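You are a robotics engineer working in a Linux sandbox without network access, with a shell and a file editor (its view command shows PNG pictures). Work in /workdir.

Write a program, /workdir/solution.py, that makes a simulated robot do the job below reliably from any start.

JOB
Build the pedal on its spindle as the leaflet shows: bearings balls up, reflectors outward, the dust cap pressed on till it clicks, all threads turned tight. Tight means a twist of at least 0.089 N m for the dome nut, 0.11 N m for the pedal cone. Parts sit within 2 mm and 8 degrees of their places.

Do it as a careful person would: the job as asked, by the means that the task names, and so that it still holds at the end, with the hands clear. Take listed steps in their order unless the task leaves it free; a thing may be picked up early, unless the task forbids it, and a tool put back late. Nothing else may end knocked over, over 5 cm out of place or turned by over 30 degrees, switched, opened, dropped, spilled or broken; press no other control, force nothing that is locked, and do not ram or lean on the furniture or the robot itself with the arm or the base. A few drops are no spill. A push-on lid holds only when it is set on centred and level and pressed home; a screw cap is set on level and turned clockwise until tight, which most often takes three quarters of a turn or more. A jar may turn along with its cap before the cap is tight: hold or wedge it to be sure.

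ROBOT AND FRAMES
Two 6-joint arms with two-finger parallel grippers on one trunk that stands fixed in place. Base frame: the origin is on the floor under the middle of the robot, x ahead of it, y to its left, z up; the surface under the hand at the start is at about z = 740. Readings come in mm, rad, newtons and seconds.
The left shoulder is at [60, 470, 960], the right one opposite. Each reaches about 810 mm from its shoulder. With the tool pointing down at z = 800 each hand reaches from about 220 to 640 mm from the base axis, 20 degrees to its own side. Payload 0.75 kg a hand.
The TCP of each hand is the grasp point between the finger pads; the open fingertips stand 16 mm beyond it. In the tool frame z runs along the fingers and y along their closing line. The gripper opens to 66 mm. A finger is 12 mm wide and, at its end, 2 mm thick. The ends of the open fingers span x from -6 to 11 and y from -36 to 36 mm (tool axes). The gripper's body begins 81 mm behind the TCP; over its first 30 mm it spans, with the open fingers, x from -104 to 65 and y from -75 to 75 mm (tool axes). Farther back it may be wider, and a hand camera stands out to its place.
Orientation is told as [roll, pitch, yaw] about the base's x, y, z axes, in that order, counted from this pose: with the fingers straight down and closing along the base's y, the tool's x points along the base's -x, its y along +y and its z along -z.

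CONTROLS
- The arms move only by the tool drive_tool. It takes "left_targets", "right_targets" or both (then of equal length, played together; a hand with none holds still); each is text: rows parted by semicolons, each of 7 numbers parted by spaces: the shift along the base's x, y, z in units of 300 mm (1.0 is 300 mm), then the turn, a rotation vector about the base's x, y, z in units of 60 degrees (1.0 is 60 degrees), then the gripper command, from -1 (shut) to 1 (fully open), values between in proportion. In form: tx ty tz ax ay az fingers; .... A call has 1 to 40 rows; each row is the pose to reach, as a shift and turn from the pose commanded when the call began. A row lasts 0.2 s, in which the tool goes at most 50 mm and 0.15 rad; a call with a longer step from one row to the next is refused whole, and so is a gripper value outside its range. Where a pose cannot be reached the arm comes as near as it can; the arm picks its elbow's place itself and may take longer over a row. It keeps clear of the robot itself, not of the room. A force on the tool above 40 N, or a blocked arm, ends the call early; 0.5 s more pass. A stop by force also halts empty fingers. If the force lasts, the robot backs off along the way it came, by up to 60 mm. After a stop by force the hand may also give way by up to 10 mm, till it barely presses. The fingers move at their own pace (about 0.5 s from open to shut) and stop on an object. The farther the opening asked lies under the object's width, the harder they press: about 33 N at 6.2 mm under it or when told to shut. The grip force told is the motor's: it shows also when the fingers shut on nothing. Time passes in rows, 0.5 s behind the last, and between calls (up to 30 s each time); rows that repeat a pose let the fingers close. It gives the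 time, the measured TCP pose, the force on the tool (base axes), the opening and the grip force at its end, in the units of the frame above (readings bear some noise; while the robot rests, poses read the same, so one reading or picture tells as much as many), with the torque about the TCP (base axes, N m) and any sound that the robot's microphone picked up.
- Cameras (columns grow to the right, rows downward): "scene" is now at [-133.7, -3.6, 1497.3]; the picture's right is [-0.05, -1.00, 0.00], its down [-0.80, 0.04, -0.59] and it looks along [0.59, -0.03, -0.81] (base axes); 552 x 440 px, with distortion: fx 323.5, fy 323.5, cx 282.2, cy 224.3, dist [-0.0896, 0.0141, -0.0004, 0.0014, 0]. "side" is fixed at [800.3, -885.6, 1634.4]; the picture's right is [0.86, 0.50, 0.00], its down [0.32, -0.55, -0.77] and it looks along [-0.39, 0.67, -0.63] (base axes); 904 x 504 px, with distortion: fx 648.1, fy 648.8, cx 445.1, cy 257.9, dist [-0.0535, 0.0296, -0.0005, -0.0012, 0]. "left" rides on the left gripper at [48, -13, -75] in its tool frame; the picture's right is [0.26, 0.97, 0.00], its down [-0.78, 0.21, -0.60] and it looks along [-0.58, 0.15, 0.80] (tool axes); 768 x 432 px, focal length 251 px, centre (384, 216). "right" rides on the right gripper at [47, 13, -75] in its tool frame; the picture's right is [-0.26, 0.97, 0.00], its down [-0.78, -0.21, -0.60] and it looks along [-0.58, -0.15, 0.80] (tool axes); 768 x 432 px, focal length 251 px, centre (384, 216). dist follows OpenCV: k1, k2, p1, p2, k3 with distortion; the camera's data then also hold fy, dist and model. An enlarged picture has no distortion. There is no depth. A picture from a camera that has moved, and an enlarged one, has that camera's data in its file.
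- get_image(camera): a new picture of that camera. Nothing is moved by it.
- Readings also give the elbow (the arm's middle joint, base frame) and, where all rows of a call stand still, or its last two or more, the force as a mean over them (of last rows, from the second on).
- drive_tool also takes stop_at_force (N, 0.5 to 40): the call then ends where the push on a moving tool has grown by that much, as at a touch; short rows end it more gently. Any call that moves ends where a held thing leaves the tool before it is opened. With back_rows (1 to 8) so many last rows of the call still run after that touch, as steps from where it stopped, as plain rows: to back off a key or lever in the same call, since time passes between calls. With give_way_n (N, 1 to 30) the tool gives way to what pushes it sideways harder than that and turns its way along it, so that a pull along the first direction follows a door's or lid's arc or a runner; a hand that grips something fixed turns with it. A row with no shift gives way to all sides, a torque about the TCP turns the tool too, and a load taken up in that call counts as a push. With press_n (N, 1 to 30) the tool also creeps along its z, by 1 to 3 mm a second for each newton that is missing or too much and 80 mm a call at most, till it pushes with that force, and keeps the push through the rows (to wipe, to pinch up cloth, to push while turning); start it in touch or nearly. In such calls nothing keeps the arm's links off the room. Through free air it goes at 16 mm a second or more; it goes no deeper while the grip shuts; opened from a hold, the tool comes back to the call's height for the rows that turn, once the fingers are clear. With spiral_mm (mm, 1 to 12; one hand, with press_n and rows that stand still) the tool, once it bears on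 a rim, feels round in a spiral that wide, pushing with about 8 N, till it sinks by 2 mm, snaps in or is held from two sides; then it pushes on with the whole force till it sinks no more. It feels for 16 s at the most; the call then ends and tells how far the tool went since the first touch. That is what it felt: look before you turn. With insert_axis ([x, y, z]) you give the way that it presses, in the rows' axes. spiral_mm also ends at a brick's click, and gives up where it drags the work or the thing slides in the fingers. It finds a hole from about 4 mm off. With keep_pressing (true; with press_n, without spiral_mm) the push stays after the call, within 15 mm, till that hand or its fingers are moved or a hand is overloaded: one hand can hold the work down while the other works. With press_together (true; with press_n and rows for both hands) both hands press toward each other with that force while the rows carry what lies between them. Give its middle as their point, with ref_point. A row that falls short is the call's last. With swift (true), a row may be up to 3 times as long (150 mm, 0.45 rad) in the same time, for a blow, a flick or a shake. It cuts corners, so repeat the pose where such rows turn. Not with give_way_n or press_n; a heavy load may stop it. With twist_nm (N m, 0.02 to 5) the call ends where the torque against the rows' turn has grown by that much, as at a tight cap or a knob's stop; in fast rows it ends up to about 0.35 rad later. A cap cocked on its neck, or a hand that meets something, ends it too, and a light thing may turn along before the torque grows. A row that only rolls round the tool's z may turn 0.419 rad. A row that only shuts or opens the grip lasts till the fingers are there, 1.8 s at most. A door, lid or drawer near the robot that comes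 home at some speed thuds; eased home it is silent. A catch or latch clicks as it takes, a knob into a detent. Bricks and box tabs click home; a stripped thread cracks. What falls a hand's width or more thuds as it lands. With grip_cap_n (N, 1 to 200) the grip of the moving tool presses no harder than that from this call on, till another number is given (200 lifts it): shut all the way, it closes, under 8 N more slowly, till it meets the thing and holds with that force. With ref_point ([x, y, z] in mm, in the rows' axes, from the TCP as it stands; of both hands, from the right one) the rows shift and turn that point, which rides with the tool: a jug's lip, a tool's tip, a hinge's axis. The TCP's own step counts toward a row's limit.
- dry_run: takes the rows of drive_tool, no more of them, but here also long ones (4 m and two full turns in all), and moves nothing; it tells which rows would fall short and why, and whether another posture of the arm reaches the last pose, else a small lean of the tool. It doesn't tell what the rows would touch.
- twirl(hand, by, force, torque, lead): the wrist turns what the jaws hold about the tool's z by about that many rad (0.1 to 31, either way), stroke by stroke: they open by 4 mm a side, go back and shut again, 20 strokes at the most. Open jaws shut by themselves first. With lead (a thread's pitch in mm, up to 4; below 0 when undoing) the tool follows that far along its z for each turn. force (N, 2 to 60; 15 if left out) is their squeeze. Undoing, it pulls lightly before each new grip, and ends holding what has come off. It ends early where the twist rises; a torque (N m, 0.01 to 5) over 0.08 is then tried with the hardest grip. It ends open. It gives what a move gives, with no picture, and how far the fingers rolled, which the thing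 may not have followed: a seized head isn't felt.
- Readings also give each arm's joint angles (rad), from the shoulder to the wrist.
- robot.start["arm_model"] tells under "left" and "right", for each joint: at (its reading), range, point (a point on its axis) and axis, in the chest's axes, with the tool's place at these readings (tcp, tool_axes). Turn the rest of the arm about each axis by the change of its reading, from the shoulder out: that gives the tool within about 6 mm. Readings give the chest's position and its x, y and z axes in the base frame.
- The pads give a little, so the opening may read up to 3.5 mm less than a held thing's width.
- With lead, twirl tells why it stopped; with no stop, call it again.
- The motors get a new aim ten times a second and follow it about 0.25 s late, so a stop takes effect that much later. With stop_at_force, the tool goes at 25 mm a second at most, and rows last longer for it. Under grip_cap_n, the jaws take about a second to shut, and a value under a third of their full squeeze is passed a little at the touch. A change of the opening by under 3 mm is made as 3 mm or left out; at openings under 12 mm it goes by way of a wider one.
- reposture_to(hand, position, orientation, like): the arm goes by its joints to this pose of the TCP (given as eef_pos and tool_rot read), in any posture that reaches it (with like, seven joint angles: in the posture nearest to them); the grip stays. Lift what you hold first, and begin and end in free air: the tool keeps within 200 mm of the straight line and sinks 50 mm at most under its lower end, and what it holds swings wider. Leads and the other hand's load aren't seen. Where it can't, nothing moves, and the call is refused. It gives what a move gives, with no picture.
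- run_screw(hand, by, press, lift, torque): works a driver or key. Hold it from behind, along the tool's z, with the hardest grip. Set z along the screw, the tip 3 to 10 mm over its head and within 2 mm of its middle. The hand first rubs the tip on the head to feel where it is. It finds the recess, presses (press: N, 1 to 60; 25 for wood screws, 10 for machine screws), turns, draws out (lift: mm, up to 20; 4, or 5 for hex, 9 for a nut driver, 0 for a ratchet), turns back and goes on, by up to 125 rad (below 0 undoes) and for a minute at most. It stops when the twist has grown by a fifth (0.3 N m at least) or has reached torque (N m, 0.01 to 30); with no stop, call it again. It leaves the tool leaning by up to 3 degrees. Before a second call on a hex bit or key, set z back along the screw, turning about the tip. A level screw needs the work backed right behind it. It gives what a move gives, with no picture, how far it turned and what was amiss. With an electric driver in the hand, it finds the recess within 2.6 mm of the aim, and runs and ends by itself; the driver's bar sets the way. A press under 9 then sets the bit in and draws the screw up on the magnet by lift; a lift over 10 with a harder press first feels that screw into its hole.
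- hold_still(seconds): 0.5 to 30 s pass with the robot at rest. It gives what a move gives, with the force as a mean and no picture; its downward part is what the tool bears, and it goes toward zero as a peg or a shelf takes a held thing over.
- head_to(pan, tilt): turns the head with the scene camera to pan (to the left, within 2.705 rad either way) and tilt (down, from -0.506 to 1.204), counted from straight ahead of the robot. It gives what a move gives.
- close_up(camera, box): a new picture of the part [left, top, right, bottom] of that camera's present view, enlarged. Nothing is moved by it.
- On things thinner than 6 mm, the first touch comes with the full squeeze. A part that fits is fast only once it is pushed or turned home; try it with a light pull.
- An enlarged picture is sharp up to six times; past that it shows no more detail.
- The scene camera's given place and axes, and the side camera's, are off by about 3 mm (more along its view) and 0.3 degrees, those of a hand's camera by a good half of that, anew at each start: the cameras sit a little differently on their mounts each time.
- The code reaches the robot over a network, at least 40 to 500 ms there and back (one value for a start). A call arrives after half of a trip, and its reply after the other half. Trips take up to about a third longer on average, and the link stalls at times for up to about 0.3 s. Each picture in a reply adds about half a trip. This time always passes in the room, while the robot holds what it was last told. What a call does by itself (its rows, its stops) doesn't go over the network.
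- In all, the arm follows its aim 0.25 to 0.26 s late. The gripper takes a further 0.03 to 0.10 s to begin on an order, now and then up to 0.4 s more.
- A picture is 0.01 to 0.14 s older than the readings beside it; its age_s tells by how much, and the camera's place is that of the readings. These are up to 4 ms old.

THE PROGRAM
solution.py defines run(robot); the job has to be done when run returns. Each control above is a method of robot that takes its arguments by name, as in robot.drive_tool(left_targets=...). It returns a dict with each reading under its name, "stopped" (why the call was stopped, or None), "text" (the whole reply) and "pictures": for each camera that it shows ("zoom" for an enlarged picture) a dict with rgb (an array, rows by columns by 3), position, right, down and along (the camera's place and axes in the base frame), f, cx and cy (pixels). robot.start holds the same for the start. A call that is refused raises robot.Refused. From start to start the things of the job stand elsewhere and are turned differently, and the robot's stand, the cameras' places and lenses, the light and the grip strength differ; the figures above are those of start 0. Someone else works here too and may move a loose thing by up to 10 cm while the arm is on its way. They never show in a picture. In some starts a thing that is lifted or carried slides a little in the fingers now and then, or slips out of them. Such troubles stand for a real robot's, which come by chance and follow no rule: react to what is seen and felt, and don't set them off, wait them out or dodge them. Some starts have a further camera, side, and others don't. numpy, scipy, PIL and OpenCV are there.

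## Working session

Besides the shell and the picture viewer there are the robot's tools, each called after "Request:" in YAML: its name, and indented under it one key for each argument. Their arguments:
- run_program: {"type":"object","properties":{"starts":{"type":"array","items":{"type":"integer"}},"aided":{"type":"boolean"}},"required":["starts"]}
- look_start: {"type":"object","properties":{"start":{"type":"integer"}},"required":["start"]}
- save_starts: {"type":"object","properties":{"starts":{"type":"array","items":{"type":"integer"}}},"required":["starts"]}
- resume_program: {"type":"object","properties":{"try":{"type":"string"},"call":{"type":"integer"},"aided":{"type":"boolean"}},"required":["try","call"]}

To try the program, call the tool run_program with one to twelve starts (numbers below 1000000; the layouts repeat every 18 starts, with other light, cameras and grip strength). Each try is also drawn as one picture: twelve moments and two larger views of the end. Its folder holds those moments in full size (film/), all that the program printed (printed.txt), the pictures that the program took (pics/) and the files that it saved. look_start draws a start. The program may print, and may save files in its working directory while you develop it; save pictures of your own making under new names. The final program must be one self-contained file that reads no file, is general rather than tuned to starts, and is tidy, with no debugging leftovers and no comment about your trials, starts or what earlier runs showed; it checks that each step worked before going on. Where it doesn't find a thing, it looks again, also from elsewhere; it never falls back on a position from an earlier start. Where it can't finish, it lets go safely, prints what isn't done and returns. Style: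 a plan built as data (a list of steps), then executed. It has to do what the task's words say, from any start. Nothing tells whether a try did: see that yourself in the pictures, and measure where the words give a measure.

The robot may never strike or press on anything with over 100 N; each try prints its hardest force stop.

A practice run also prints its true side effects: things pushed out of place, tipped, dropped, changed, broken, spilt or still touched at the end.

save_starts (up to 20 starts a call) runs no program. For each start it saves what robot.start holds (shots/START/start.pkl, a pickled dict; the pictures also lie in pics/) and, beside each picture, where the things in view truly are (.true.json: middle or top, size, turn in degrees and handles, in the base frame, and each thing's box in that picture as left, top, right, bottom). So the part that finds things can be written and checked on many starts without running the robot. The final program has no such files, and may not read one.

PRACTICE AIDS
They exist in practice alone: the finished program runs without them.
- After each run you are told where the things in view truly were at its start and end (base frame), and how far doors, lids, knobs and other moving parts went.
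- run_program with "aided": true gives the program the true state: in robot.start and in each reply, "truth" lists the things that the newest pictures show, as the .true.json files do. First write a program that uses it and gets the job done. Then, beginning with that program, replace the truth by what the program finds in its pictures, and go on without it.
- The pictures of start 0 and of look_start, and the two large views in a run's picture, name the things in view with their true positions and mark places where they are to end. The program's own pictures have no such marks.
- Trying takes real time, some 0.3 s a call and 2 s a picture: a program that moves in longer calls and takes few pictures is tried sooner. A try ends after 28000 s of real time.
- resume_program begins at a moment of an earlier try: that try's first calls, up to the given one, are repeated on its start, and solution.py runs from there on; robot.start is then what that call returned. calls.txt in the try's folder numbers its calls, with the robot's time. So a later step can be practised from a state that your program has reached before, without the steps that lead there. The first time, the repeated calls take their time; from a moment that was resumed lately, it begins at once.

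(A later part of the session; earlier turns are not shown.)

```bash
cd /workdir; cat src/25_models.py; cat exp/off.py; cat exp/p5.py
```

```text
# ---------------------------------------------------------------- the kit

WOOD, RED, GREEN, BLUE, BRASS, AMBER, GLOSS, PALE, BLACK, STEEL = range(10)
# Log brightness, red over green and green over blue against the table's wood; then how far each strays.
MATERIALS = np.array([
    [0.00, 0.00, 0.00, 0.30, 0.05, 0.05], [-0.38, 0.45, -0.15, 0.35, 0.10, 0.08],
    [-0.40, -0.30, -0.14, 0.35, 0.08, 0.07], [-0.26, -0.59, -0.70, 0.40, 0.20, 0.20],
    [-0.50, 0.24, 0.35, 0.45, 0.16, 0.25], [-0.55, 0.41, 0.75, 0.40, 0.13, 0.25],
    [-0.10, 0.30, 0.50, 0.45, 0.19, 0.60], [0.00, -0.09, -0.19, 0.45, 0.08, 0.06],
    [-1.25, -0.07, -0.20, 0.55, 0.12, 0.10], [-0.35, -0.03, -0.15, 0.50, 0.11, 0.07]], np.float32)
TABLE = 740.0
MAT = np.array([249.6, 189.6, 9.0])
STUD_OFFSET = 32.0
THREAD_PITCH = 1.0


def mat_shape(pegs, stands):
    """A mat with its pegs (x, y, radius, height) and stands (x, y, length, width, height), about the middle of its top."""
    shape = Shape(7.0).prism(rectangle(0, 0, *MAT[:2]), -MAT[2], 0, 1.0, (0.3, 0, 1)).coat(RED, 120)
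    for x, y, radius, height in pegs:
        shape.lathe(x, y, [(radius, 0), (radius, height - 0.8), (radius - 0.8, height)], (0.15, 0.2, 0))
    for *outline, height in stands:
        shape.prism(rectangle(*outline), 0, height, 0, (0.3, 0, 0.5))
    return shape


def small_mat_shape():
    pegs = [(-92, -3, 2.5, 5), (-42, -3, 2.5, 5), (80, -3, 3.6, 5.5), (-60, 57, 11, 3.7)]
    shape = mat_shape(pegs, [(45, 55, 10, 19, 12), (93, 55, 10, 19, 12)])
    for x, y, radius in ((-92, -62, 8), (-35, -62, 8), (20, -3, 8), (25, -62, 5), (80, -62, 5)):
        shape.drum(x, y, 0, 8, radius).drum(x, y, 8, 11, radius / 2)
    return shape.ring_patch(-92, -62, 11.3, 9, BLUE, count=30)


def large_mat_shape():
    pegs = [(28, -45, 2.6, 15.5), (92, -45, 2.6, 15.5), (40, 55, 4.5, 15.5)]
    shape = mat_shape(pegs, [(-62, 55, 80, 25.5, 10)]).solid(rectangle(-66, -45, 80, 25.5), 0, 10)
    return shape.ring_patch(-86, -45, 13, 6, PALE).ring_patch(-46, -45, 13, 6, PALE)


def platform_shape():
    """The front of the robot's own platform."""
    return Shape(12.0).prism(rectangle(83, 0, 200, 1300), 780, 834)


def leaflet_shape(width=408.0, length=303.0, lean=30.0):
    """A board that leans back toward +x from the middle of its foot."""
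    corners = np.array([(0, y, z + length / 2) for y, z in rectangle(0, 0, width, length)]) @ ry(lean * DEG).T
    shape, front = Shape(10.0).hull(np.vstack([corners, corners * (1, 1.07, 1) + (4, 0, 0)])), ry(lean * DEG) @ (-1, 0, 0)
    for a, b in zip(corners, np.roll(corners, 1, 0)):
        shape.line(a, b, front, front)
    return shape.coat(PALE, 200)


def jig_shape(length=130.0, width=96.0, height=21.8, label=(-39.0, 62.5, 11.3), cradle=(32.0, 12.0, 40.2), bed=42.0, lip=(3.6, 46.7),
              collar=(10.6, 33.7), shaft=(4.95, 115.0), tip=(4.0, 2.95, 129.0)):
    shape = Shape(4.0).prism(rectangle(0, 0, length, width), 0, height, 1.5, (0.2, 0.5, 1)).coat(GREEN, 100)
    shape.prism(rectangle(0, *label), height, height, 0, (0, 0, 1), solid=False)
    shape.patch([(x, label[0], height) for x in (-28, -25, -22, 22, 25, 28)], UP, PALE)
    for x in (-cradle[0], cradle[0]):
        shape.prism(rectangle(x, 0, *cradle[1:]), height, bed, 0.8, (0.3, 0.7, 1))
        for side in (-1, 1):
            shape.prism(rectangle(x, side * (cradle[2] - lip[0]) / 2, cradle[1], lip[0]), bed - 1, lip[1], 0.8, (0, 0.3, 0.7))
    shape.lathe(0, 0, [(collar[0], collar[1] - 3.5), collar], (0, 1.5))
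    return shape.lathe(0, 0, [(shaft[0], collar[1]), shaft, (tip[0], shaft[1] + 1), (tip[0], tip[2] - 1), tip[1:]], (0.5, 0, 0, 0.5, 1))


def seal_shape(radius=12.0, hole=5.3, height=3.0, bevel=0.4):
    shape = Shape(2.0).lathe(0, 0, [(radius - bevel, 0), (radius, bevel), (radius, height - bevel), (radius - bevel, height)], (0, 1, 1, 0.3))
    return shape.circle(0, 0, height - bevel + 0.3, hole).ring_patch(0, 0, height, 9, BLUE)


def bearing_shape(radius=10.43, hole=5.2, cage=3.65):
    shape = Shape(2.0).lathe(0, 0, [(radius, 0), (radius, cage)], (0.7, 1))
    return shape.circle(0, 0, cage, hole, weight=1.5).ring_patch(0, 0, cage / 2, radius, BRASS, 0).ring_patch(0, 0, cage, radius - 0.5, BRASS)


def washer_shape(radius=7.96, hole=3.39, height=1.6):
    return Shape(1.5).lathe(0, 0, [(radius, 0), (radius, height)], (0.1, 1)).circle(0, 0, height, hole).ring_patch(0, 0, height, 5.7, PALE)


def nut_shape(corner=7.55, hexagon=7.95, dome=6.22, centre=7.7):
    shape = Shape(1.5).prism(polygon(0, 0, corner, 6, np.pi / 6), 0, hexagon, 0, (0.7, 0.5, 1)).ring_patch(0, 0, centre + 0.77 * dome, 0.64 * dome, BRASS, 50)
    shape.ring_patch(0, 0, hexagon / 2, 0.87 * corner, BRASS, 0, 6)
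    return shape.ball(0, 0, centre, dome, hexagon).drum(0, 0, hexagon, centre + 0.5 * dome, 0.87 * dome).drum(0, 0, hexagon, centre + 0.85 * dome, 0.55 * dome)


def cone_shape(radius=10.7, face=10.25, hole=4.28, height=9.2, bevel=0.67):
    shape = Shape(1.8).lathe(0, 0, [(face, 0), (radius, bevel), (radius, height - bevel), (face, height)], (0.6, 1, 1, 0.6))
    shape.circle(0, 0, height, hole, weight=2).circle(0, 0, 0, hole, (-90, -90), 2)
    return shape.ring_patch(0, 0, height, 7.2, STEEL).ring_patch(0, 0, 0, 7.2, STEEL, -90).ring_patch(0, 0, height / 2, radius, STEEL, 0, 24)


def cap_shape(radius=14.74, face=12.76, side=17.0, height=19.0):
    shape = Shape(2.0).lathe(0, 0, [(radius, 0), (radius, side), (face, height)], (0.7, 1, 0.7))
    return shape.ring_patch(0, 0, height, 9, BLACK).ring_patch(0, 0, side / 2, radius, BLACK, 0)


def barrel_shape(radius=8.94, hole=5.4, height=66.0, bevel=0.45, mouth=0.8):
    shape = Shape(2.0).lathe(0, 0, [(radius, 0), (radius, height - bevel), (radius - bevel, height)], (0.7, 2, 0))
    shape.solids.pop()
    return shape.circle(0, 0, height - mouth, hole, weight=2).ring_patch(0, 0, height, 7.3, PALE)


def block_shape(back=-11.0, front=13.9, width=24.0, height=66.0, hole=3.34, slot=(7.07, 12.0, 14.1), mouth=9.6):
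    """Its origin is under the hole, and its slot faces +x."""
    w, (floor, lip, s), m = width / 2, slot, mouth / 2
    half = [(back, -w), (front, -w), (front, -m), (lip, -m), (lip, -s / 2), (floor, -s / 2)]
    shape = Shape(2.0).prism(rectangle((back + front) / 2, 0, front - back, width), 0, height, 0, (1.5, 0.3, 0)).coat(BLACK)
    shape.solids.clear()
    shape.solid(rectangle((back + floor) / 2, 0, floor - back, width), 0, height)
    for side in (-1, 1):
        shape.solid(rectangle((back + front) / 2, side * (w + s / 2) / 2, front - back, w - s / 2), 0, height)
        shape.solid(rectangle((lip + front) / 2, side * (w + m) / 2, front - lip, w - m), 0, height)
    shape.prism(half + [(x, -y) for x, y in half[::-1]], height, height, 0, (0, 0, 1.3), solid=False)
    return shape.circle(0, 0, height, hole, weight=1.5)


def reflector_shape(thickness=3.85, width=12.7, height=60.0):
    shape, across = Shape(2.0).prism(rectangle(0, 0, thickness, width), 0, height, 0, (2.5, 0.4, 2)).coat(AMBER), range(-4, 5, 2)
    return shape.patch([(0, y, 0) for y in across], -UP, GLOSS).patch([(0, y, height) for y in across], UP, GLOSS)


def strip_shape(straight, radius, thickness, hole):
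    """The round-ended strip of both end plates."""
    shape = Shape(2.5)
    for z, slopes, up in ((0, (-90, 0), -UP), (thickness, (0, 90), UP)):
        for side in (-1, 1):
            shape.line((-straight, side * radius, z), (straight, side * radius, z), (0, side, 0), up, weight=1 if z else 0.3)
            shape.circle(side * straight, 0, z, radius, slopes, 1 if z else 0.3, (-90 * side, -90 * side + 180))
        shape.circle(0, 0, z, hole, (slopes[0] + slopes[1],) * 2, 1.5)
    ends = [[side * straight, 0] + radius * heading(a - side * np.pi / 2)[:2] for side in (1, -1) for a in np.linspace(0, np.pi, 7)]
    return shape.solid(ends, 0, thickness).coat(STEEL)


def studded_plate_shape(straight=31.9, radius=15.7, thickness=3.0, hole=5.26, offset=32.0, stud=2.95, face=2.0, height=80.6, tab=(32.0, 13.7, 14.0, 2.0, 6.5)):
    shape = strip_shape(straight, radius, thickness, hole)
    for side in (-1, 1):
        shape.lathe(side * offset, 0, [(stud, thickness), (stud, height - 0.8), (face, height)], (0.3, 0.5, 0.7))
        for z in (20, 45, 70):
            shape.ring_patch(side * offset, 0, z, stud, STEEL, 0, 8)
        for edge in (-1, 1):
            shape.prism(rectangle(side * tab[0], edge * tab[1], *tab[2:4]), thickness, tab[4], 0, (0, 0, 0.3))
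    return shape


def outer_plate_shape(straight=31.9, radius=15.7, thickness=3.0, hole=5.26, offset=32.0, eye=3.25, cup=(12.6, 11.0, 6.7)):
    shape = strip_shape(straight, radius, thickness, hole)
    for side in (-1, 1):
        shape.circle(side * offset, 0, thickness, eye, weight=1.5)
    outside, inside = (polygon(0, 0, reach, 8) for reach in (cup[0] + 0.5, cup[1] + 0.8))
    for k in range(8):
        shape.solid([outside[k - 1], outside[k], inside[k], inside[k - 1]], thickness, 8.0)
    return shape.circle(0, 0, cup[2], cup[0], weight=0.4).circle(0, 0, cup[2], cup[1], weight=0.4).circle(0, 0, thickness, cup[0], (0, 0), 0.4)


def finger_shape(side):
    """One finger in the tool's axes, as it stands when the gripper is shut."""
    def spots(*rows):
        return np.array(rows, float) * [1, side, 1]

    end = spots((-1.25, -0.13, 16.6), (8.6, -0.03, 17.05), (8.6, 2.4, 16.0), (-1.25, 2.0, 16.0))
    knee = spots((-22.45, 5.76, -43), (20.55, 5.76, -43), (20.55, 27.8, -43), (-22.45, 27.8, -43))
    root = spots(*itertools.product((-26, 30), (7, 30), (-53, -82)))
    shape = Shape(1.5).hull(np.vstack([end, knee])).hull(np.vstack([knee, root])).line(end[0], end[1], -UP, weight=3)
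    for k in (0, 2):
        shape.line(end[k], 0.4 * end[k] + 0.6 * knee[k], -UP)
    return shape


def gripper_shape():
    """The gripper without its fingers, in the tool's axes: rail, housing, camera, wrist and palm."""
    shape = Shape(10.0)
    for x0, x1, width, low, high in ((-38, 38, 150, -111, -81), (-106, 0, 52, -165, -81), (36, 66, 50, -100, -71), (-30, 30, 74, -230, -111), (-22, 22, 44, -81, -77)):
        shape.solid(rectangle((x0 + x1) / 2, 0, x1 - x0, width), low, high)
    return shape


@dataclass(eq=False)
class Grip:
    """A way to hold a part, told in its own axes."""
    point: tuple            # where the pads meet it
    width: float
    slack: float            # how much less deep will do
    period: float = 0.0     # the fingers close along y turned by the phase and any number of periods; 0 is any turn
    phase: float = 0.0
    cost: float = 0.0
    fits: bool = True       # whether the part can go on the pedal when held so


@dataclass(eq=False)
class Kind:
    name: str
    shape: Shape
    grips: list
    period: float = 0.0         # the turn after which it looks the same; 0 if it is round
    sides: tuple = ()           # how it can lie other than upright
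    tip: float = 40 * DEG       # from this tilt it falls upright
    reversible: bool = False    # whether both ends look alike
    threaded: bool = False
    tight: bool = False         # whether it must be pressed home
    tries: int = 0              # after so many at the spindle's shoulder it is let go to find its own way
    squeeze: float = 9.0        # how far under its width the fingers are told to shut
    drop: float = 8.0           # how far above its seat it may be let go
    mouth: tuple = ()           # points in an opening that only its top has, and points beside it
    top: tuple = None           # the height at which the fingertips press it home, and their opening

    @property
    def radius(self):
        return norm(self.shape.corners[:, :2], axis=1).max()


WHOLE, HALF, QUARTER, SIXTH = 2 * np.pi, np.pi, np.pi / 2, np.pi / 3
JIG = Kind("jig", jig_shape(), [Grip((0, 0, 28.5), 21.2, 0.0)], HALF)
SEAL = Kind("seal", seal_shape(), [Grip((0, 0, 1.5), 24.0, 3.5)], reversible=True, tries=2, top=(3.0, 13.5))
BEARING = Kind("bearing", bearing_shape(), [Grip((0, 0, 2.0), 20.9, 3.0)], tight=True, tries=1, top=(5.2, 13.0))
STUDDED_PLATE = Kind("studded plate", studded_plate_shape(), [Grip((0, 0, 1.5), 31.4, 3.5, HALF, cost=3.0)] + [
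    Grip((x, 0, 62.0), 5.9, 3.0, HALF, QUARTER) for x in (-STUD_OFFSET, STUD_OFFSET)], HALF, (rx(99 * DEG),), 28 * DEG, top=(3.0, 16.0))
BARREL = Kind("barrel", barrel_shape(), [Grip((0, 0, 55.0), 17.9, 3.0)], 0, (rx(QUARTER),), 0, True, tries=5, squeeze=3.5, top=(66.0, 13.0))
BLOCK = Kind("tread block", block_shape(), [Grip((0, 0, 55.0), 24.0, 3.0, HALF), Grip((1.45, 0, 55.0), 24.9, 3.0, HALF, QUARTER, 1.0, False)],
             WHOLE, tuple(rx(QUARTER) @ rz(k * QUARTER) for k in range(4)), 0, squeeze=3.5, top=(66.0, 14.0),
             mouth=tuple(list(itertools.product((8, 9.5, 11), across, (66,))) for across in ((-6, -3, 0, 3, 6), (-10.5, -8.5, 8.5, 10.5))))
REFLECTOR = Kind("reflector", reflector_shape(), [Grip((0, 0, 53.0), 12.7, 4.6, HALF), Grip((0, 0, 53.0), 3.85, 3.0, HALF, QUARTER, 2.0)], HALF, (ry(QUARTER),), 0, True, squeeze=3.5, drop=17, top=(60.0, 3.0))
OUTER_PLATE = Kind("outer plate", outer_plate_shape(), [Grip((0, 0, 1.5), 31.4, 3.5, HALF)], HALF, top=(8.0, 22.0))
WASHER = Kind("washer", washer_shape(), [Grip((0, 0, 1.6), 15.9, 3.0)], reversible=True, top=(1.6, 9.5))
NUT = Kind("dome nut", nut_shape(), [Grip((0, 0, 6.4), 13.1, 1.5, SIXTH, QUARTER), Grip((0, 0, 4.5), 15.1, 1.5, SIXTH, 0, 3.0, False)], SIXTH, (ry(QUARTER),), 25 * DEG, threaded=True)
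CONE = Kind("cone", cone_shape(), [Grip((0, 0, 6.0), 21.4, 2.0)], 0, (rx(QUARTER),), reversible=True, threaded=True)
CAP = Kind("dust cap", cap_shape(), [Grip((0, 0, 9.0), 29.5, 3.0)], squeeze=4.5, top=(19.0, 12.5))

# What each mat holds, the most striking first, with the places of the posts that some parts are kept on.
KIT = [
    (large_mat_shape(), [(BLOCK, []), (BLOCK, []), (OUTER_PLATE, [(-66, -45, 10)]), (STUDDED_PLATE, []), (BARREL, [])]),
    (small_mat_shape(), [(REFLECTOR, [(45, 55, 0)]), (REFLECTOR, [(93, 55, 0)]), (SEAL, [(-92, -62, 8.3)]),
                         (BEARING, [(-35, -62, 8.3)]), (BEARING, [(20, -3, 8.3)]), (WASHER, [(25, -62, 8.8)]),
                         (WASHER, [(80, -62, 8.8)]), (CAP, []), (NUT, []), (NUT, []), (CONE, [])])]


@dataclass(eq=False)
class Part(Body):
    kind: Kind = None
    perches: list = field(default_factory=list)
    found: bool = False
    seat: np.ndarray = None     # its pose on the jig, once it is fitted
    inverted: bool = False      # whether the end that counts as its top has proved to be its bottom

    @property
    def lying(self):
        return self.pose[2, 2] < 0.5

    def swap_ends(self):
        middle = pose(self.shape.bounds[0])
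        self.pose = self.pose @ middle @ pose(axes=rx(HALF)) @ inverse(middle)

    def note_ends(self, inverted):
        """Notes what is known of its ends. If it lies on its side, the other end can count as its top at once."""
        self.inverted = inverted and not self.lying
        if inverted and self.lying:
            self.swap_ends()

    def adopt(self, body):
        """Takes over a fitted body's pose. Of two like ends the upper one counts as the top, else the one that did."""
        top = UP if abs(body.pose[2, 2]) > 0.3 else self.pose[:3, 2]
        self.pose, self.spread, self.support, self.found = body.pose, body.spread, body.support, True
        if self.kind.reversible and body.pose[:3, 2] @ top < 0:
            self.swap_ends()


"offline access to the dumps with the current src"
import sys; sys.path.insert(0,'/workdir/exp')
exec(open('/workdir/exp/dev.py').read())
from rp import Replay
K6=np.array([1,1,1,57.3,57.3,57.3])
_OBJ={n:v for n,v in list(globals().items()) if isinstance(v,Kind)}; _OBJ.update({n+'.s':v.shape for n,v in list(_OBJ.items())}); _OBJ.update({f'mat{i}':k[0] for i,k in enumerate(KIT)})
_R={}
def undump(path):
    if not path.startswith('/'): path='/workdir/dumps/'+path
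    run=path.split('/')[-2]; n=int(os.path.basename(path)[:4])
    if run not in _R: _R.clear(); _R[run]=Replay(run)
    robot=_R[run]; robot.n=n
    class U(pickle.Unpickler):
        def persistent_load(s,n): return robot if n=='robot' else _OBJ.get(n) or globals()[n]
    w,a,k=U(open(path,'rb')).load()
    return w,a,k,robot
def truth(robot,word,n=None):
    n=n or robot.n
    for m in range(n,-1,-1):
        t=[t for t in robot.L.get(m,{}).get('truth',[]) if word in t['name']]
        if t: return m,t
"p5.py N steps..: planner on randomly dropped parts"
exec(open('/workdir/exp/off.py').read())
import glob,re
def snap(path):
    class U(pickle.Unpickler):
        def persistent_load(s,n): return None if n=='robot' else _OBJ.get(n) or globals()[n]
    return U(open(path,'rb')).load()[0]
rng=np.random.default_rng(1)
for st in map(int,sys.argv[2:]):
    F=[f'{d}/snap_{m[1]}.pkl' for d in sorted(glob.glob('/workdir/runs/041*')) for m in re.finditer(rf'\[(\d+)\] ===== {st} ',open(d+'/say.txt').read())]
    step=PLAN[st]; kind=step.kind; out=[]; t0=time.process_time()
    for i in range(int(sys.argv[1])):
        rng=np.random.default_rng(i+100*st)
        b=snap(F[i%len(F)]); part=step.worker(b,step).part; room=Room(b,part)
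        ways=list(kind.sides) or [np.eye(3)]; p0=part.place
        while True:
            u=rng.random(); spot=p0*u+b.jig.place*(1-u)+np.r_[rng.normal(0,35,2),0]
            part.pose=b.ground.rested(kind.shape,rz(rng.random()*7)@ways[rng.integers(len(ways))],spot[None])[0]
            if room.gap(part.moved(raised(part.pose,1)),5)>0.3 and spot[0]>230: break
        s=f'({spot[0]:.0f},{spot[1]:.0f},{np.degrees(np.arctan2(part.pose[1,2],part.pose[0,2])):.0f})'
        try:
            for k in range(5):
                m=Planner(b,part).next_move(b.jig.pose@step.seat,step.depth); s+=f'{m.arm.name[0]}{m.cost:.0f}'
                if m.final: break
                g=m.goal; on=tilt_of(g)>1.2
                part.pose=b.ground.rested(part.shape,swung(g,2,unit(g[:3,2]*(1,1,0)+kind.sides[0][2,2]*UP) if on else UP)[:3,:3],carry(g,part.shape.bounds[0])[None])[0]; part.note_ends(part.inverted)
            else: s+='LOOP'
        except Trouble: s+='FAIL'
        out.append(s)
    print(kind.name,f'fail {sum("FAIL" in s or "LOOP" in s for s in out)}/{len(out)} cpu {time.process_time()-t0:.0f}',*out,flush=True)
```

```bash
cd /workdir; cat src/40_arm.py; ls dumps/041_start68 2>/dev/null | tail -3
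```

```text
# ---------------------------------------------------------------- the arms

FLANGE = ry(-np.pi / 2) @ TOOL_DOWN
JOINT_LOW = np.array([-2.6, -1.2, 0.62, -1.5, 0.22, -2.85])
JOINT_HIGH = np.array([2.6, 1.16, 2.7, 1.5, 2.1, 2.85])
FULL_OPENING = 66.0
FINGER_TIP = 16.5
GRIPPER = gripper_shape()
COMPLIANCE = 1 / np.array([130e3, 265e3, 230e3, 120e3, 120e3, 15e3])
FINGERS = {side: finger_shape(side) for side in (1, -1)}


class Trouble(Exception):
    """A step did not go as it should."""


def expect(stopped):
    if stopped:
        raise Trouble(stopped)


def fingers_at(opening):
    """Both fingers, in the tool's axes."""
    return [Body(shape, pose((0, side * opening / 2, 0))) for side, shape in FINGERS.items()]


def enlarged(robot, camera, lens, points):
    """An enlarged picture that holds these points, which are given in the camera's axes."""
    pixels = np.clip(lens.project(points), 0, lens.size)
    low, high = pixels.min(0), pixels.max(0)
    half = lens.size * max(1 / 6, *((high - low) / lens.size)) / 2
    middle = np.clip((low + high) / 2, half, lens.size - half)
    box = [int(round(value)) for value in (*(middle - half), *(middle + half))]
    return Picture(robot.close_up(camera=camera, box=box)["pictures"]["zoom"])


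class Linkage:
    """An arm's geometry, and a filter that learns how the real hand strays from the one it reads."""

    # joint offsets, sag under load, twist of the hand, shift of the table, twist at this posture
    SPREAD = np.r_[[0.025] * 6, [0.02] * 4, [1.5] * 3, [0.01] * 3, [6, 6, 3], [0.8] * 3, [0.005] * 3]

    def __init__(self, shoulder):
        self.shoulder = np.array(shoulder, float)
        self.errors = np.zeros(len(self.SPREAD))
        self.doubt = np.diag(self.SPREAD ** 2)
        self.posture = np.zeros(6)

    def forward(self, q):
        upper = rz(q[0]) @ ry(q[1])
        fore = upper @ ry(q[2] - np.pi / 2)
        hand = fore @ rx(q[3]) @ ry(q[4]) @ rx(q[5])
        return pose(self.shoulder + upper @ [60, 0, 300] + 300 * fore[:, 0] + 200 * hand[:, 0], hand @ FLANGE)

    def wrist(self, frame):
        return frame[:3, 3] - 200 * frame[:3, 2] - self.shoulder

    def joints(self, frame):
        wrist, upper = self.wrist(frame), np.hypot(60, 300)
        span, waist = norm(wrist), np.arctan2(wrist[1], wrist[0])
        rise = np.arcsin(wrist[2] / span)
        upper_rise = rise + np.arccos(min(1, (upper ** 2 + span ** 2 - 300 ** 2) / (2 * upper * span)))
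        fore_rise = rise - np.arccos(min(1, (300 ** 2 + span ** 2 - upper ** 2) / (600 * span)))
        lift = np.arctan2(300, 60) - upper_rise
        m = (rz(waist) @ ry(-fore_rise)).T @ frame[:3, :3] @ FLANGE.T
        return np.array([waist, lift, np.pi / 2 - fore_rise - lift, np.arctan2(m[1, 0], -m[2, 0]),
                         np.arccos(np.clip(m[0, 0], -1, 1)), np.arctan2(m[0, 1], m[0, 2])])

    def jacobian(self, q, point=(0, 0, 0)):
        """The twist of a point of the hand for each joint's turn."""
        upper = rz(q[0]) @ ry(q[1])
        fore = upper @ ry(q[2] - np.pi / 2)
        hand, elbow = self.forward(q), self.shoulder + upper @ [60, 0, 300]
        axes = np.array([UP, upper[:, 1], upper[:, 1], fore[:, 0], fore @ rx(q[3])[:, 1], hand[:3, 2]])
        pivots = np.array([self.shoulder] * 2 + [elbow] + [elbow + 300 * fore[:, 0]] * 3)
        return np.c_[np.cross(axes, carry(hand, point) - pivots), axes].T

    def loads(self, q):
        """How hard gravity pulls at each joint, from about -1 to 1."""
        return -self.jacobian(q, (0, 0, -100))[2] / [500, 500, 300, 100, 100, 100]

    def real(self, told, errors=None):
        e = self.errors if errors is None else errors
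        q = self.joints(told)
        bent = self.forward(q + e[:6] + np.r_[0, e[6:10], 0] * self.loads(q)) @ inverse(self.forward(q)) @ told
        return nudged(shifted(bent @ nudged(np.eye(4), e[10:16]), e[16:19]), e[19:])

    def to_tell(self, real):
        told = real
        for _ in range(4):
            told = nudged(told, difference(real, self.real(told)))
        return told

    def _rates(self, told):
        here = self.real(told)
        return np.array([difference(self.real(told, self.errors + step), here) for step in np.diag(self.SPREAD / 100)]).T * 100 / self.SPREAD

    def foresee(self, told):
        """The real pose, and its covariance, after the arm has come to this reading."""
        q = self.joints(told)
        kept = np.r_[np.ones(19), np.full(6, np.exp(-0.05 - norm(q - self.posture)))]
        self.errors, self.posture = self.errors * kept, q
        self.doubt = self.doubt * np.outer(kept, kept) + np.diag((1 - kept ** 2) * self.SPREAD ** 2)
        rates = self._rates(told)
        return self.real(told), rates @ self.doubt @ rates.T

    def learn(self, told, real, covariance):
        before = self.errors
        for _ in range(2):
            rates = self._rates(told)
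            gain = self.doubt @ rates.T @ np.linalg.inv(rates @ self.doubt @ rates.T + covariance)
            self.errors = before + gain @ (difference(real, self.real(told)) + rates @ (self.errors - before))
        self.doubt = self.doubt - gain @ rates @ self.doubt

    def strain(self, real):
        """A cost that grows as the wrist straightens or the joints near their limits, and is infinite past them."""
        q = self.joints(real) - self.errors[:6]
        margins = np.minimum(q - JOINT_LOW, JOINT_HIGH - q)
        if margins.min() <= 0:
            return np.inf
        return np.exp(-margins / 0.12).sum() + 2 * np.exp(-(q[4] / 0.4) ** 2) + 0.06 * q[5] ** 2

    def eased(self, told, limit=590.0):
        """The pose, leant about the fingers as far as the arm needs to reach it."""
        for _ in range(40):
            wrist = self.wrist(told)
            if norm(wrist) <= limit + 0.5:
                break
            told = nudged(told, np.r_[0, 0, 0, unit(np.cross(told[:3, 2], wrist)) * min(0.1, (norm(wrist) - limit) / 200)])
        return told


class Bands:
    """Each joint sticks within a band about its aim. A filter learns where the bands lie."""

    # a stray of the commanded pose, the bands' middles, their half widths
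    SPREAD = np.r_[np.zeros(6), np.array([1, 8, 5, 2, 3, 1, 0.6, 4, 2.5, 1.2, 1.2, 0.8]) / 1000]

    def __init__(self, linkage):
        self.linkage = linkage
        self.errors, self.doubt = np.zeros(12), np.diag(self.SPREAD ** 2)

    def aim(self, q, ways=0):
        """Where to aim joints that are to come to q in these directions, or to stay there."""
        loads = self.linkage.loads(q)
        middle = loads * [0, 0.03, 0.006, 0.004, 0.004, 0] + self.errors[:6]
        half = [0.0024, 0.004, 0.006, 0.003, 0.0045, 0.0035] + abs(loads) * [0, 0.016, 0, 0, 0, 0] + self.errors[6:]
        return q - middle + ways * half

    def reset_stray(self, spread):
        self.doubt = block_diag(spread, self.doubt[6:, 6:])

    def learn(self, before, wanted, reached, ways):
        """Learns from a move through free air, and tells by which twist the commanded pose was off."""
        self.doubt += np.diag(self.SPREAD ** 2) * (0.004 + 0.2 * min(1, norm(wanted - before)))
        back, driven = np.linalg.pinv(self.linkage.jacobian(wanted)), abs(ways) == 1
        scatter = back @ doubt(0.35, 0.35, 0.09, 0.09) @ back.T + np.diag(self.SPREAD[6:12] / 3) ** 2
        miss = reached - wanted - 0.7 * np.sqrt(np.diag(scatter)) * ways * (ways * (reached - before) < 0.0005)
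        rates = np.c_[back, np.eye(6), -np.diag(ways)][driven]
        expected = rates @ self.doubt @ rates.T + scatter[driven][:, driven]
        gain, limit = self.doubt @ rates.T @ np.linalg.inv(expected), 3 * np.sqrt(np.diag(expected))
        step = gain @ np.clip(miss[driven], -limit, limit)
        self.errors = np.clip(self.errors + step[6:], -3.5 * self.SPREAD[6:], 3.5 * self.SPREAD[6:])
        self.doubt -= gain @ rates @ self.doubt
        return step[:6]


class Arm:
    """Moves one arm, allowing for its sag and friction."""

    def __init__(self, robot, name):
        self.robot, self.name, self.side = robot, name, 1 if name == "left" else -1
        self.linkage = Linkage((60, 470 * self.side, 960))
        self.sounds = ""
        self.note(robot.start)
        self.command = self.told
        self.lens = Picture(robot.start["pictures"][name])
        self.mount = self.told_mount = inverse(self.told) @ self.lens.told
        self.opening = FULL_OPENING
        self.bands = Bands(self.linkage)
        self.part = self.load = None        # what it holds, and its shape in the tool's axes
        self.home = pose((300, 480 * self.side, 1010), TOOL_DOWN)

    def read(self, key):
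        return np.array(self.reply[f"{self.name}_{key}"], float)

    def note(self, reply):
        self.reply = reply
        self.sounds += str(reply.get("heard") or "")
        self.told = pose(self.read("eef_pos"), Rotation.from_euler("xyz", self.read("tool_rot")).as_matrix() @ TOOL_DOWN)

    @property
    def q(self):
        return self.linkage.joints(self.told)

    @property
    def hand(self):
        return self.linkage.real(self.told)

    @property
    def gap(self):
        return float(self.read("finger_gap"))

    @property
    def twist(self):
        """The torque with which the wrist turns clockwise."""
        return -self.read("wrist_torque") @ self.told[:3, 2]

    def go_home(self):
        self.command = self.home
        self.bands.reset_stray(doubt(0, 0, 0, 0))
        self.note(self.robot.reposture_to(hand=self.name, position=list(self.home[:3, 3]), orientation=[0, 0, 0]))

    def take_over(self):
        """After a stop, the arm is aimed about where it stays put."""
        self.command = self.linkage.forward(self.bands.aim(self.q))
        self.bands.reset_stray(doubt(2, 4, 0.5, 0.3))

    def drive(self, frames, opening=None, turn=0.147, **options):
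        """Commands these poses in turn, then the opening. Tells why the arm stopped early, if it did."""
        dense, last = [], self.command
        for frame in frames:
            step = difference(frame, last)
            count = int(max(norm(step[:3]) / 49, norm(step[3:]) / turn)) + 1
            dense += [(nudged(last, step * (k + 1) / count), self.opening) for k in range(count)]
            last = frame
        if opening is not None:
            self.opening = float(np.clip(opening, 0, FULL_OPENING))
            dense.append((dense[-1][0], self.opening))
        for first in range(0, len(dense), 40):
            chunk = dense[first:first + 40]
            rows = [[*difference(frame, self.command) / np.repeat([300, 60 * DEG], 3), 2 * gap / FULL_OPENING - 1] for frame, gap in chunk]
            text = "; ".join(" ".join(f"{value:.6f}" for value in row) for row in rows)
            self.note(self.robot.drive_tool(**{f"{self.name}_targets": text}, **options))
            self.command = chunk[-1][0]
            if self.reply["stopped"]:
                self.take_over()
                return self.reply["stopped"]
        return None

    def follow(self, path, free=True, push=(0, 0, 0), **options):
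        """Takes the joints along the path, against a push in N; free tells that nothing is touched on the way."""
        path = np.vstack([self.q, path])
        ways = np.clip(np.diff(path, axis=0) / 0.0003, -1, 1)
        if len(path) > 2:
            ways = np.vstack([0.8 * ways[0], ways])
        aims = [self.bands.aim(q, way) + COMPLIANCE * (np.array(push) @ self.linkage.jacobian(q, (0, 0, FINGER_TIP))[:3])
                for q, way in zip(path[-len(ways):], ways)]
        stopped = self.drive([self.linkage.forward(q) for q in aims], **options)
        if free and not stopped:
            self.command = nudged(self.command, self.bands.learn(path[0], path[-1], self.q, ways[-1]))
        return stopped

    def route(self, *goals):
        """The joints' path for a quick move by way of these poses."""
        linkage, path = self.linkage, [self.q]
        for goal in goals:
            start, end = path[-1], linkage.joints(linkage.eased(linkage.to_tell(linkage.eased(goal, 594)), 596))
            frames = linkage.forward(start), linkage.forward(end)
            count = int(max(norm(frames[1][:3, 3] - frames[0][:3, 3]) / 32, max(abs(end - start)) / 0.13)) + 1
            for share in np.arange(1, count + 1) / count:
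                frame = linkage.forward(start + share * (end - start))
                frame[:3, 3] = frames[0][:3, 3] + share * (frames[1][:3, 3] - frames[0][:3, 3])
                path.append(linkage.joints(linkage.eased(frame, 596)))
        path.insert(-1, 0.2 * path[-2] + 0.8 * path[-1])
        return path[1:]

    def glide(self, goal, pace=5.0, **options):
        """A slow, straight move; the pace is in mm a row."""
        start = self.hand
        way = difference(goal, start)
        count = int(max(norm(way[:3]), 150 * norm(way[3:])) / pace) + 1
        frames = [nudged(start, way * (k + 1) / count) for k in range(count)]
        return self.follow([self.linkage.joints(self.linkage.eased(self.linkage.to_tell(frame), 597)) for frame in frames], **options)

    def miss(self, goal, point):
        """The twist about a point of the hand that would bring the hand to the goal."""
        return difference(goal @ pose(point), self.hand @ pose(point))

    def trim(self, wanted, rates):
        """One small step with as few joints as will do, since each that moves adds its own scatter."""
        steps = []
        for count in range(1, 7):
            for chosen in map(list, itertools.combinations(range(6), count)):
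                step = np.zeros(6)
                step[chosen] = np.linalg.lstsq(rates[:, chosen], wanted, rcond=None)[0]
                steps.append((np.sum((rates @ step - wanted) ** 2) + 0.35 * (count + (2 in chosen)), step))
        return self.follow([self.q + min(steps, key=lambda option: option[0])[1]])

    def settle(self, goal, point=(0, 0, FINGER_TIP), across=0.6, up=0.8, tilt=0.9, tries=14):
        """Steps until a point of the hand is where the goal puts it; up counts along the shoulder's swing.

        Tells whether it was there from the first.
        """
        scale = np.diag(1 / np.array([across, across, up, tilt * DEG, tilt * DEG, 0.7 * DEG]))
        swing = self.linkage.jacobian(self.q, point)[:3, 1]
        scale[:2, 2] = -swing[:2] / swing[2] / across
        places = []
        for attempt in range(tries):
            shares = scale @ self.miss(goal, point)
            if max(norm(shares[:2]), abs(shares[2]), norm(shares[3:])) < 1 + 0.05 * attempt:
                return attempt == 0
            places.append(self.told[:3, 3])
            if attempt > 4 and np.ptp(places[-6:], axis=0).max() < 0.4:
                break
            expect(self.trim(shares, scale @ self.linkage.jacobian(self.q, point)))
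        return False

    def swung_up(self, hand, point, height):
        """The hand's pose when the shoulder alone has raised a point of it by this height."""
        q = self.linkage.joints(hand)
        q[1] += height / self.linkage.jacobian(q, point)[2, 1]
        return self.linkage.forward(q)

    def dip(self, point, depth):
        """Lowers a point of the hand by the shoulder alone, which keeps it best on its line. If held up, it pushes lightly."""
        level = carry(self.told, point)[2] - depth
        for more in (0.5, 3.0):
            left = carry(self.told, point)[2] - level
            if left > 1.5:
                expect(self.follow([self.linkage.joints(self.swung_up(self.told, point, -(left + more) * k / 3)) for k in (1, 2, 3)], free=False))

    def roll(self, angle, pace=0.4, sink=0.0, **options):
        """Turns the wrist alone, clockwise, by so many rad a row; the hand may sink as it turns."""
        count = int(abs(angle) / pace) + 1
        frames = [self.command @ pose((0, 0, share * sink), rz(share * angle)) for share in np.arange(1, count + 1) / count]
        return self.drive(frames, turn=pace, **options)

    def set_fingers(self, opening, bearing=0.0):
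        """Relaxes the joints first, or the fingers' jolt would set them sliding. The hand may bear down with so many N."""
        for _ in range(3):
            if not self.follow([self.q], free=False, push=-bearing * UP, opening=opening):
                return

    def picture(self, points=None):
        """A picture from the hand's camera, enlarged on these points if any are given."""
        if points is None:
            picture = Picture(self.robot.get_image(camera=self.name)["pictures"][self.name])
        else:
            picture = enlarged(self.robot, self.name, self.lens, carry(inverse(self.hand @ self.mount), points))
        told = picture.told @ inverse(self.told_mount)
        if norm(difference(told, self.told) * [1, 1, 1, 100, 100, 100]) > 0.7:
            self.told = told
        return picture

    def sight(self, pictures):
        """The hand camera's pictures, from where it is thought to be."""
        hand, covariance = self.linkage.foresee(self.told)
        riders = [body.moved(inverse(self.mount) @ body.pose) for body in fingers_at(self.gap) + [self.load] if body]
        return Sight(pictures, hand @ self.mount, doubt_at(covariance, hand[:3, :3] @ self.mount[:3, 3]), riders)

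    def align_camera(self):
        """Finds by the fingers' edges how the camera sits on the hand."""
        picture = self.picture(carry(self.hand, [(0, side * (self.gap / 2 + 17), 0) for side in FINGERS]))
        view = self.told_mount[:3, 2]
        spread = doubt(1.1, 1.1, 0.1, 0.1) + block_diag(6 * np.outer(view, view), np.zeros((3, 3)))
        sight = Sight([picture], self.told_mount, spread)
        if settle_on(sight, fingers_at(self.gap), sight) > 0.7:
            self.mount = sight.pose
```

```bash
cd /workdir; cat exp/dump.py; cat exp/rp.py; ls -la --time-style=full-iso dumps/041_start69 | tail -3; ls dumps/041_start62 | tail -2; cat exp/harness.py exp/e10.py exp/e12.py; cat build.sh
```

```text
"replays runs with their own program and dumps the worker before each look of interest: dumps/RUN/N_method.pkl"
from rp import *
for run in sys.argv[1:]:
    d=f'/workdir/dumps/{run}'; os.system(f'rm -rf {d}'); os.makedirs(d); os.chdir(d)
    G={'__name__':'__main__'}; exec(compile(open(f'/workdir/runs/{run}/solution.py').read(),'sol','exec'),G)
    G['_draw']=lambda *a,**k:None
    def rec(s,name,kw,r):
        if 'truth' in r: G['Rec'].truth=r['truth']
        if G['Rec'].n>1800: raise KeyError
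    G['Rec']._rec=rec
    def dumper(name):
        def f(w,*a,**k):
            b=getattr(w,'bench',w)
            for arm in b.arms: arm.reply={k:v for k,v in arm.reply.items() if k!='pictures'}
            with open(f"{G['Rec'].n:04d}_{name}.pkl",'wb') as f: G['_P'](f).dump((w,a,k))
        return f
    for c,name in(('Fitter','inspect'),('Fitter','unseated'),('Worker','travel'),('Bench','study'),('Bench','track_landmarks'),('Fitter','recover')): G['_wrap'](G[c],name,dumper(name))
    G['run'](Replay(run))
"robot that replays a logged run"
import sys,os,glob,pickle,cv2
sys.path.insert(0,'/workdir/exp')
from ld import load
class Replay:
    class Refused(Exception): pass
    def __init__(s,run): s.run=run; s.L={e['n']:e for e in load(run)}; s.n=min(s.L); s.index(); s.start=s.reply(s.n)
    def index(s):
        s.files={}; F=sorted(glob.glob(f'/workdir/runs/{s.run}/pics/*.png'),key=lambda f:int(os.path.basename(f).split('_')[0]))
        for c in('zoom','left','right','scene','side'): s.files.update(zip([(n,c) for n,e in s.L.items() if c in e['pics']],[f for f in F if f.endswith(c+'.png')]))
    def reply(s,n):
        e=dict(s.L[n]); e['pictures']={}
        for c,p in e.pop('pics').items():
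            f=s.files.get((n,c),'')
            e['pictures'][c]={**{k:v for k,v in p.items() if k!='png'},'rgb':cv2.imread(f)[...,::-1].copy() if os.path.exists(f) else cv2.imdecode(p['png'],1)}
        return e
    def __getattr__(s,name):
        if name.startswith('__'): raise AttributeError(name)
        def call(**kw):
            s.n+=1
            if s.L[s.n]['call']!=name: raise KeyError(f'diverged at {s.n}: {name} for {s.L[s.n]["call"]}')
            return s.reply(s.n)
        return call
-rw-r--r--  1 agent agent 352276 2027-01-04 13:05:18.954229597 +0000 snap_496.pkl
-rw-r--r--  1 agent agent 352436 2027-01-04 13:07:03.374309403 +0000 snap_609.pkl
-rw-r--r--  1 agent agent 352584 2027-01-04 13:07:09.611509251 +0000 snap_662.pkl
snap_662.pkl
snap_812.pkl


# ================= development harness
import os as _os, pickle as _pickle, time as _time, sys as _sys
START = int(_os.getcwd().split('start')[-1]) if 'start' in _os.getcwd() else -1
_T0 = _time.time()
np.set_printoptions(suppress=True, linewidth=200, precision=2)
cv2.setNumThreads(1)
def say(*a):
    with open('say.txt', 'a') as f: print(f'[{Rec.n}]', *a, file=f)
class Rec:
    n = since = 0
    truth = []
    def __init__(s, robot):
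        s._r = robot; s.start = robot.start; s.Refused = robot.Refused; s._rec('start', {}, robot.start)
    def _rec(s, name, kw, r):
        e = {k: v for k, v in r.items() if k != 'pictures'}; e.update(call=name, kw=kw, n=Rec.n, real=_time.time() - _T0, cpu=_time.process_time())
        e['pics'] = {c: {**{k: v for k, v in p.items() if k != 'rgb'}, 'png': cv2.imencode('.jpg', p['rgb'], [cv2.IMWRITE_JPEG_QUALITY, 93, cv2.IMWRITE_JPEG_SAMPLING_FACTOR, cv2.IMWRITE_JPEG_SAMPLING_FACTOR_444])[1]} for c, p in r.get('pictures', {}).items()}
        if 'truth' in r: Rec.truth = r['truth']
        with open('log.pkl', 'ab') as f: _pickle.dump(e, f)
    def __getattr__(s, name):
        def call(**kw):
            if _os.path.exists('STOP') or _os.path.exists('/workdir/STOP'): raise KeyError('stopped by hand')
            if _time.time() - _T0 > 10000 or Rec.n - Rec.since > 750: raise KeyError('out of real time')
            r = getattr(s._r, name)(**kw); Rec.n += 1; s._rec(name, kw, r)
            odd = [l for l in r['text'].split('\n') if not l.startswith(('left', 'right', 'time_s', 'chest', 'head', 'stops so far'))] if name not in ('get_image', 'close_up') else []
            if odd: say('  !', name, ' | '.join(odd)[:400])
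            return r
        return call
_run=run
def run(robot):
    try: _run(Rec(robot))
    except Exception: say(_tb.format_exc())
def run(robot):
    robot=Rec(robot); path,*last=open('/workdir/exp/snap.txt').read().split(); b,tag=restore(robot,path)
    try:
        for step in PLAN[tag:int(last[0])+1 if last else None]:
            if not step.worker(b,step).carry_out(): break
    except Exception: say(_tb.format_exc())
#!/bin/bash
# build.sh            -> final solution.py ;  build.sh exp/x.py ... -> with the harness and these files appended
cd /workdir
if [ $# -eq 0 ]; then cat src/[0-9]*.py > solution.py; else (echo 'import os; os.environ["OPENBLAS_NUM_THREADS"]="1"'; cat src/[0-9]*.py exp/harness.py "$@") > solution.py; fi
python -c "import ast;ast.parse(open('/workdir/solution.py').read())" && wc -l solution.py
python3 /workdir/exp/lint.py
```

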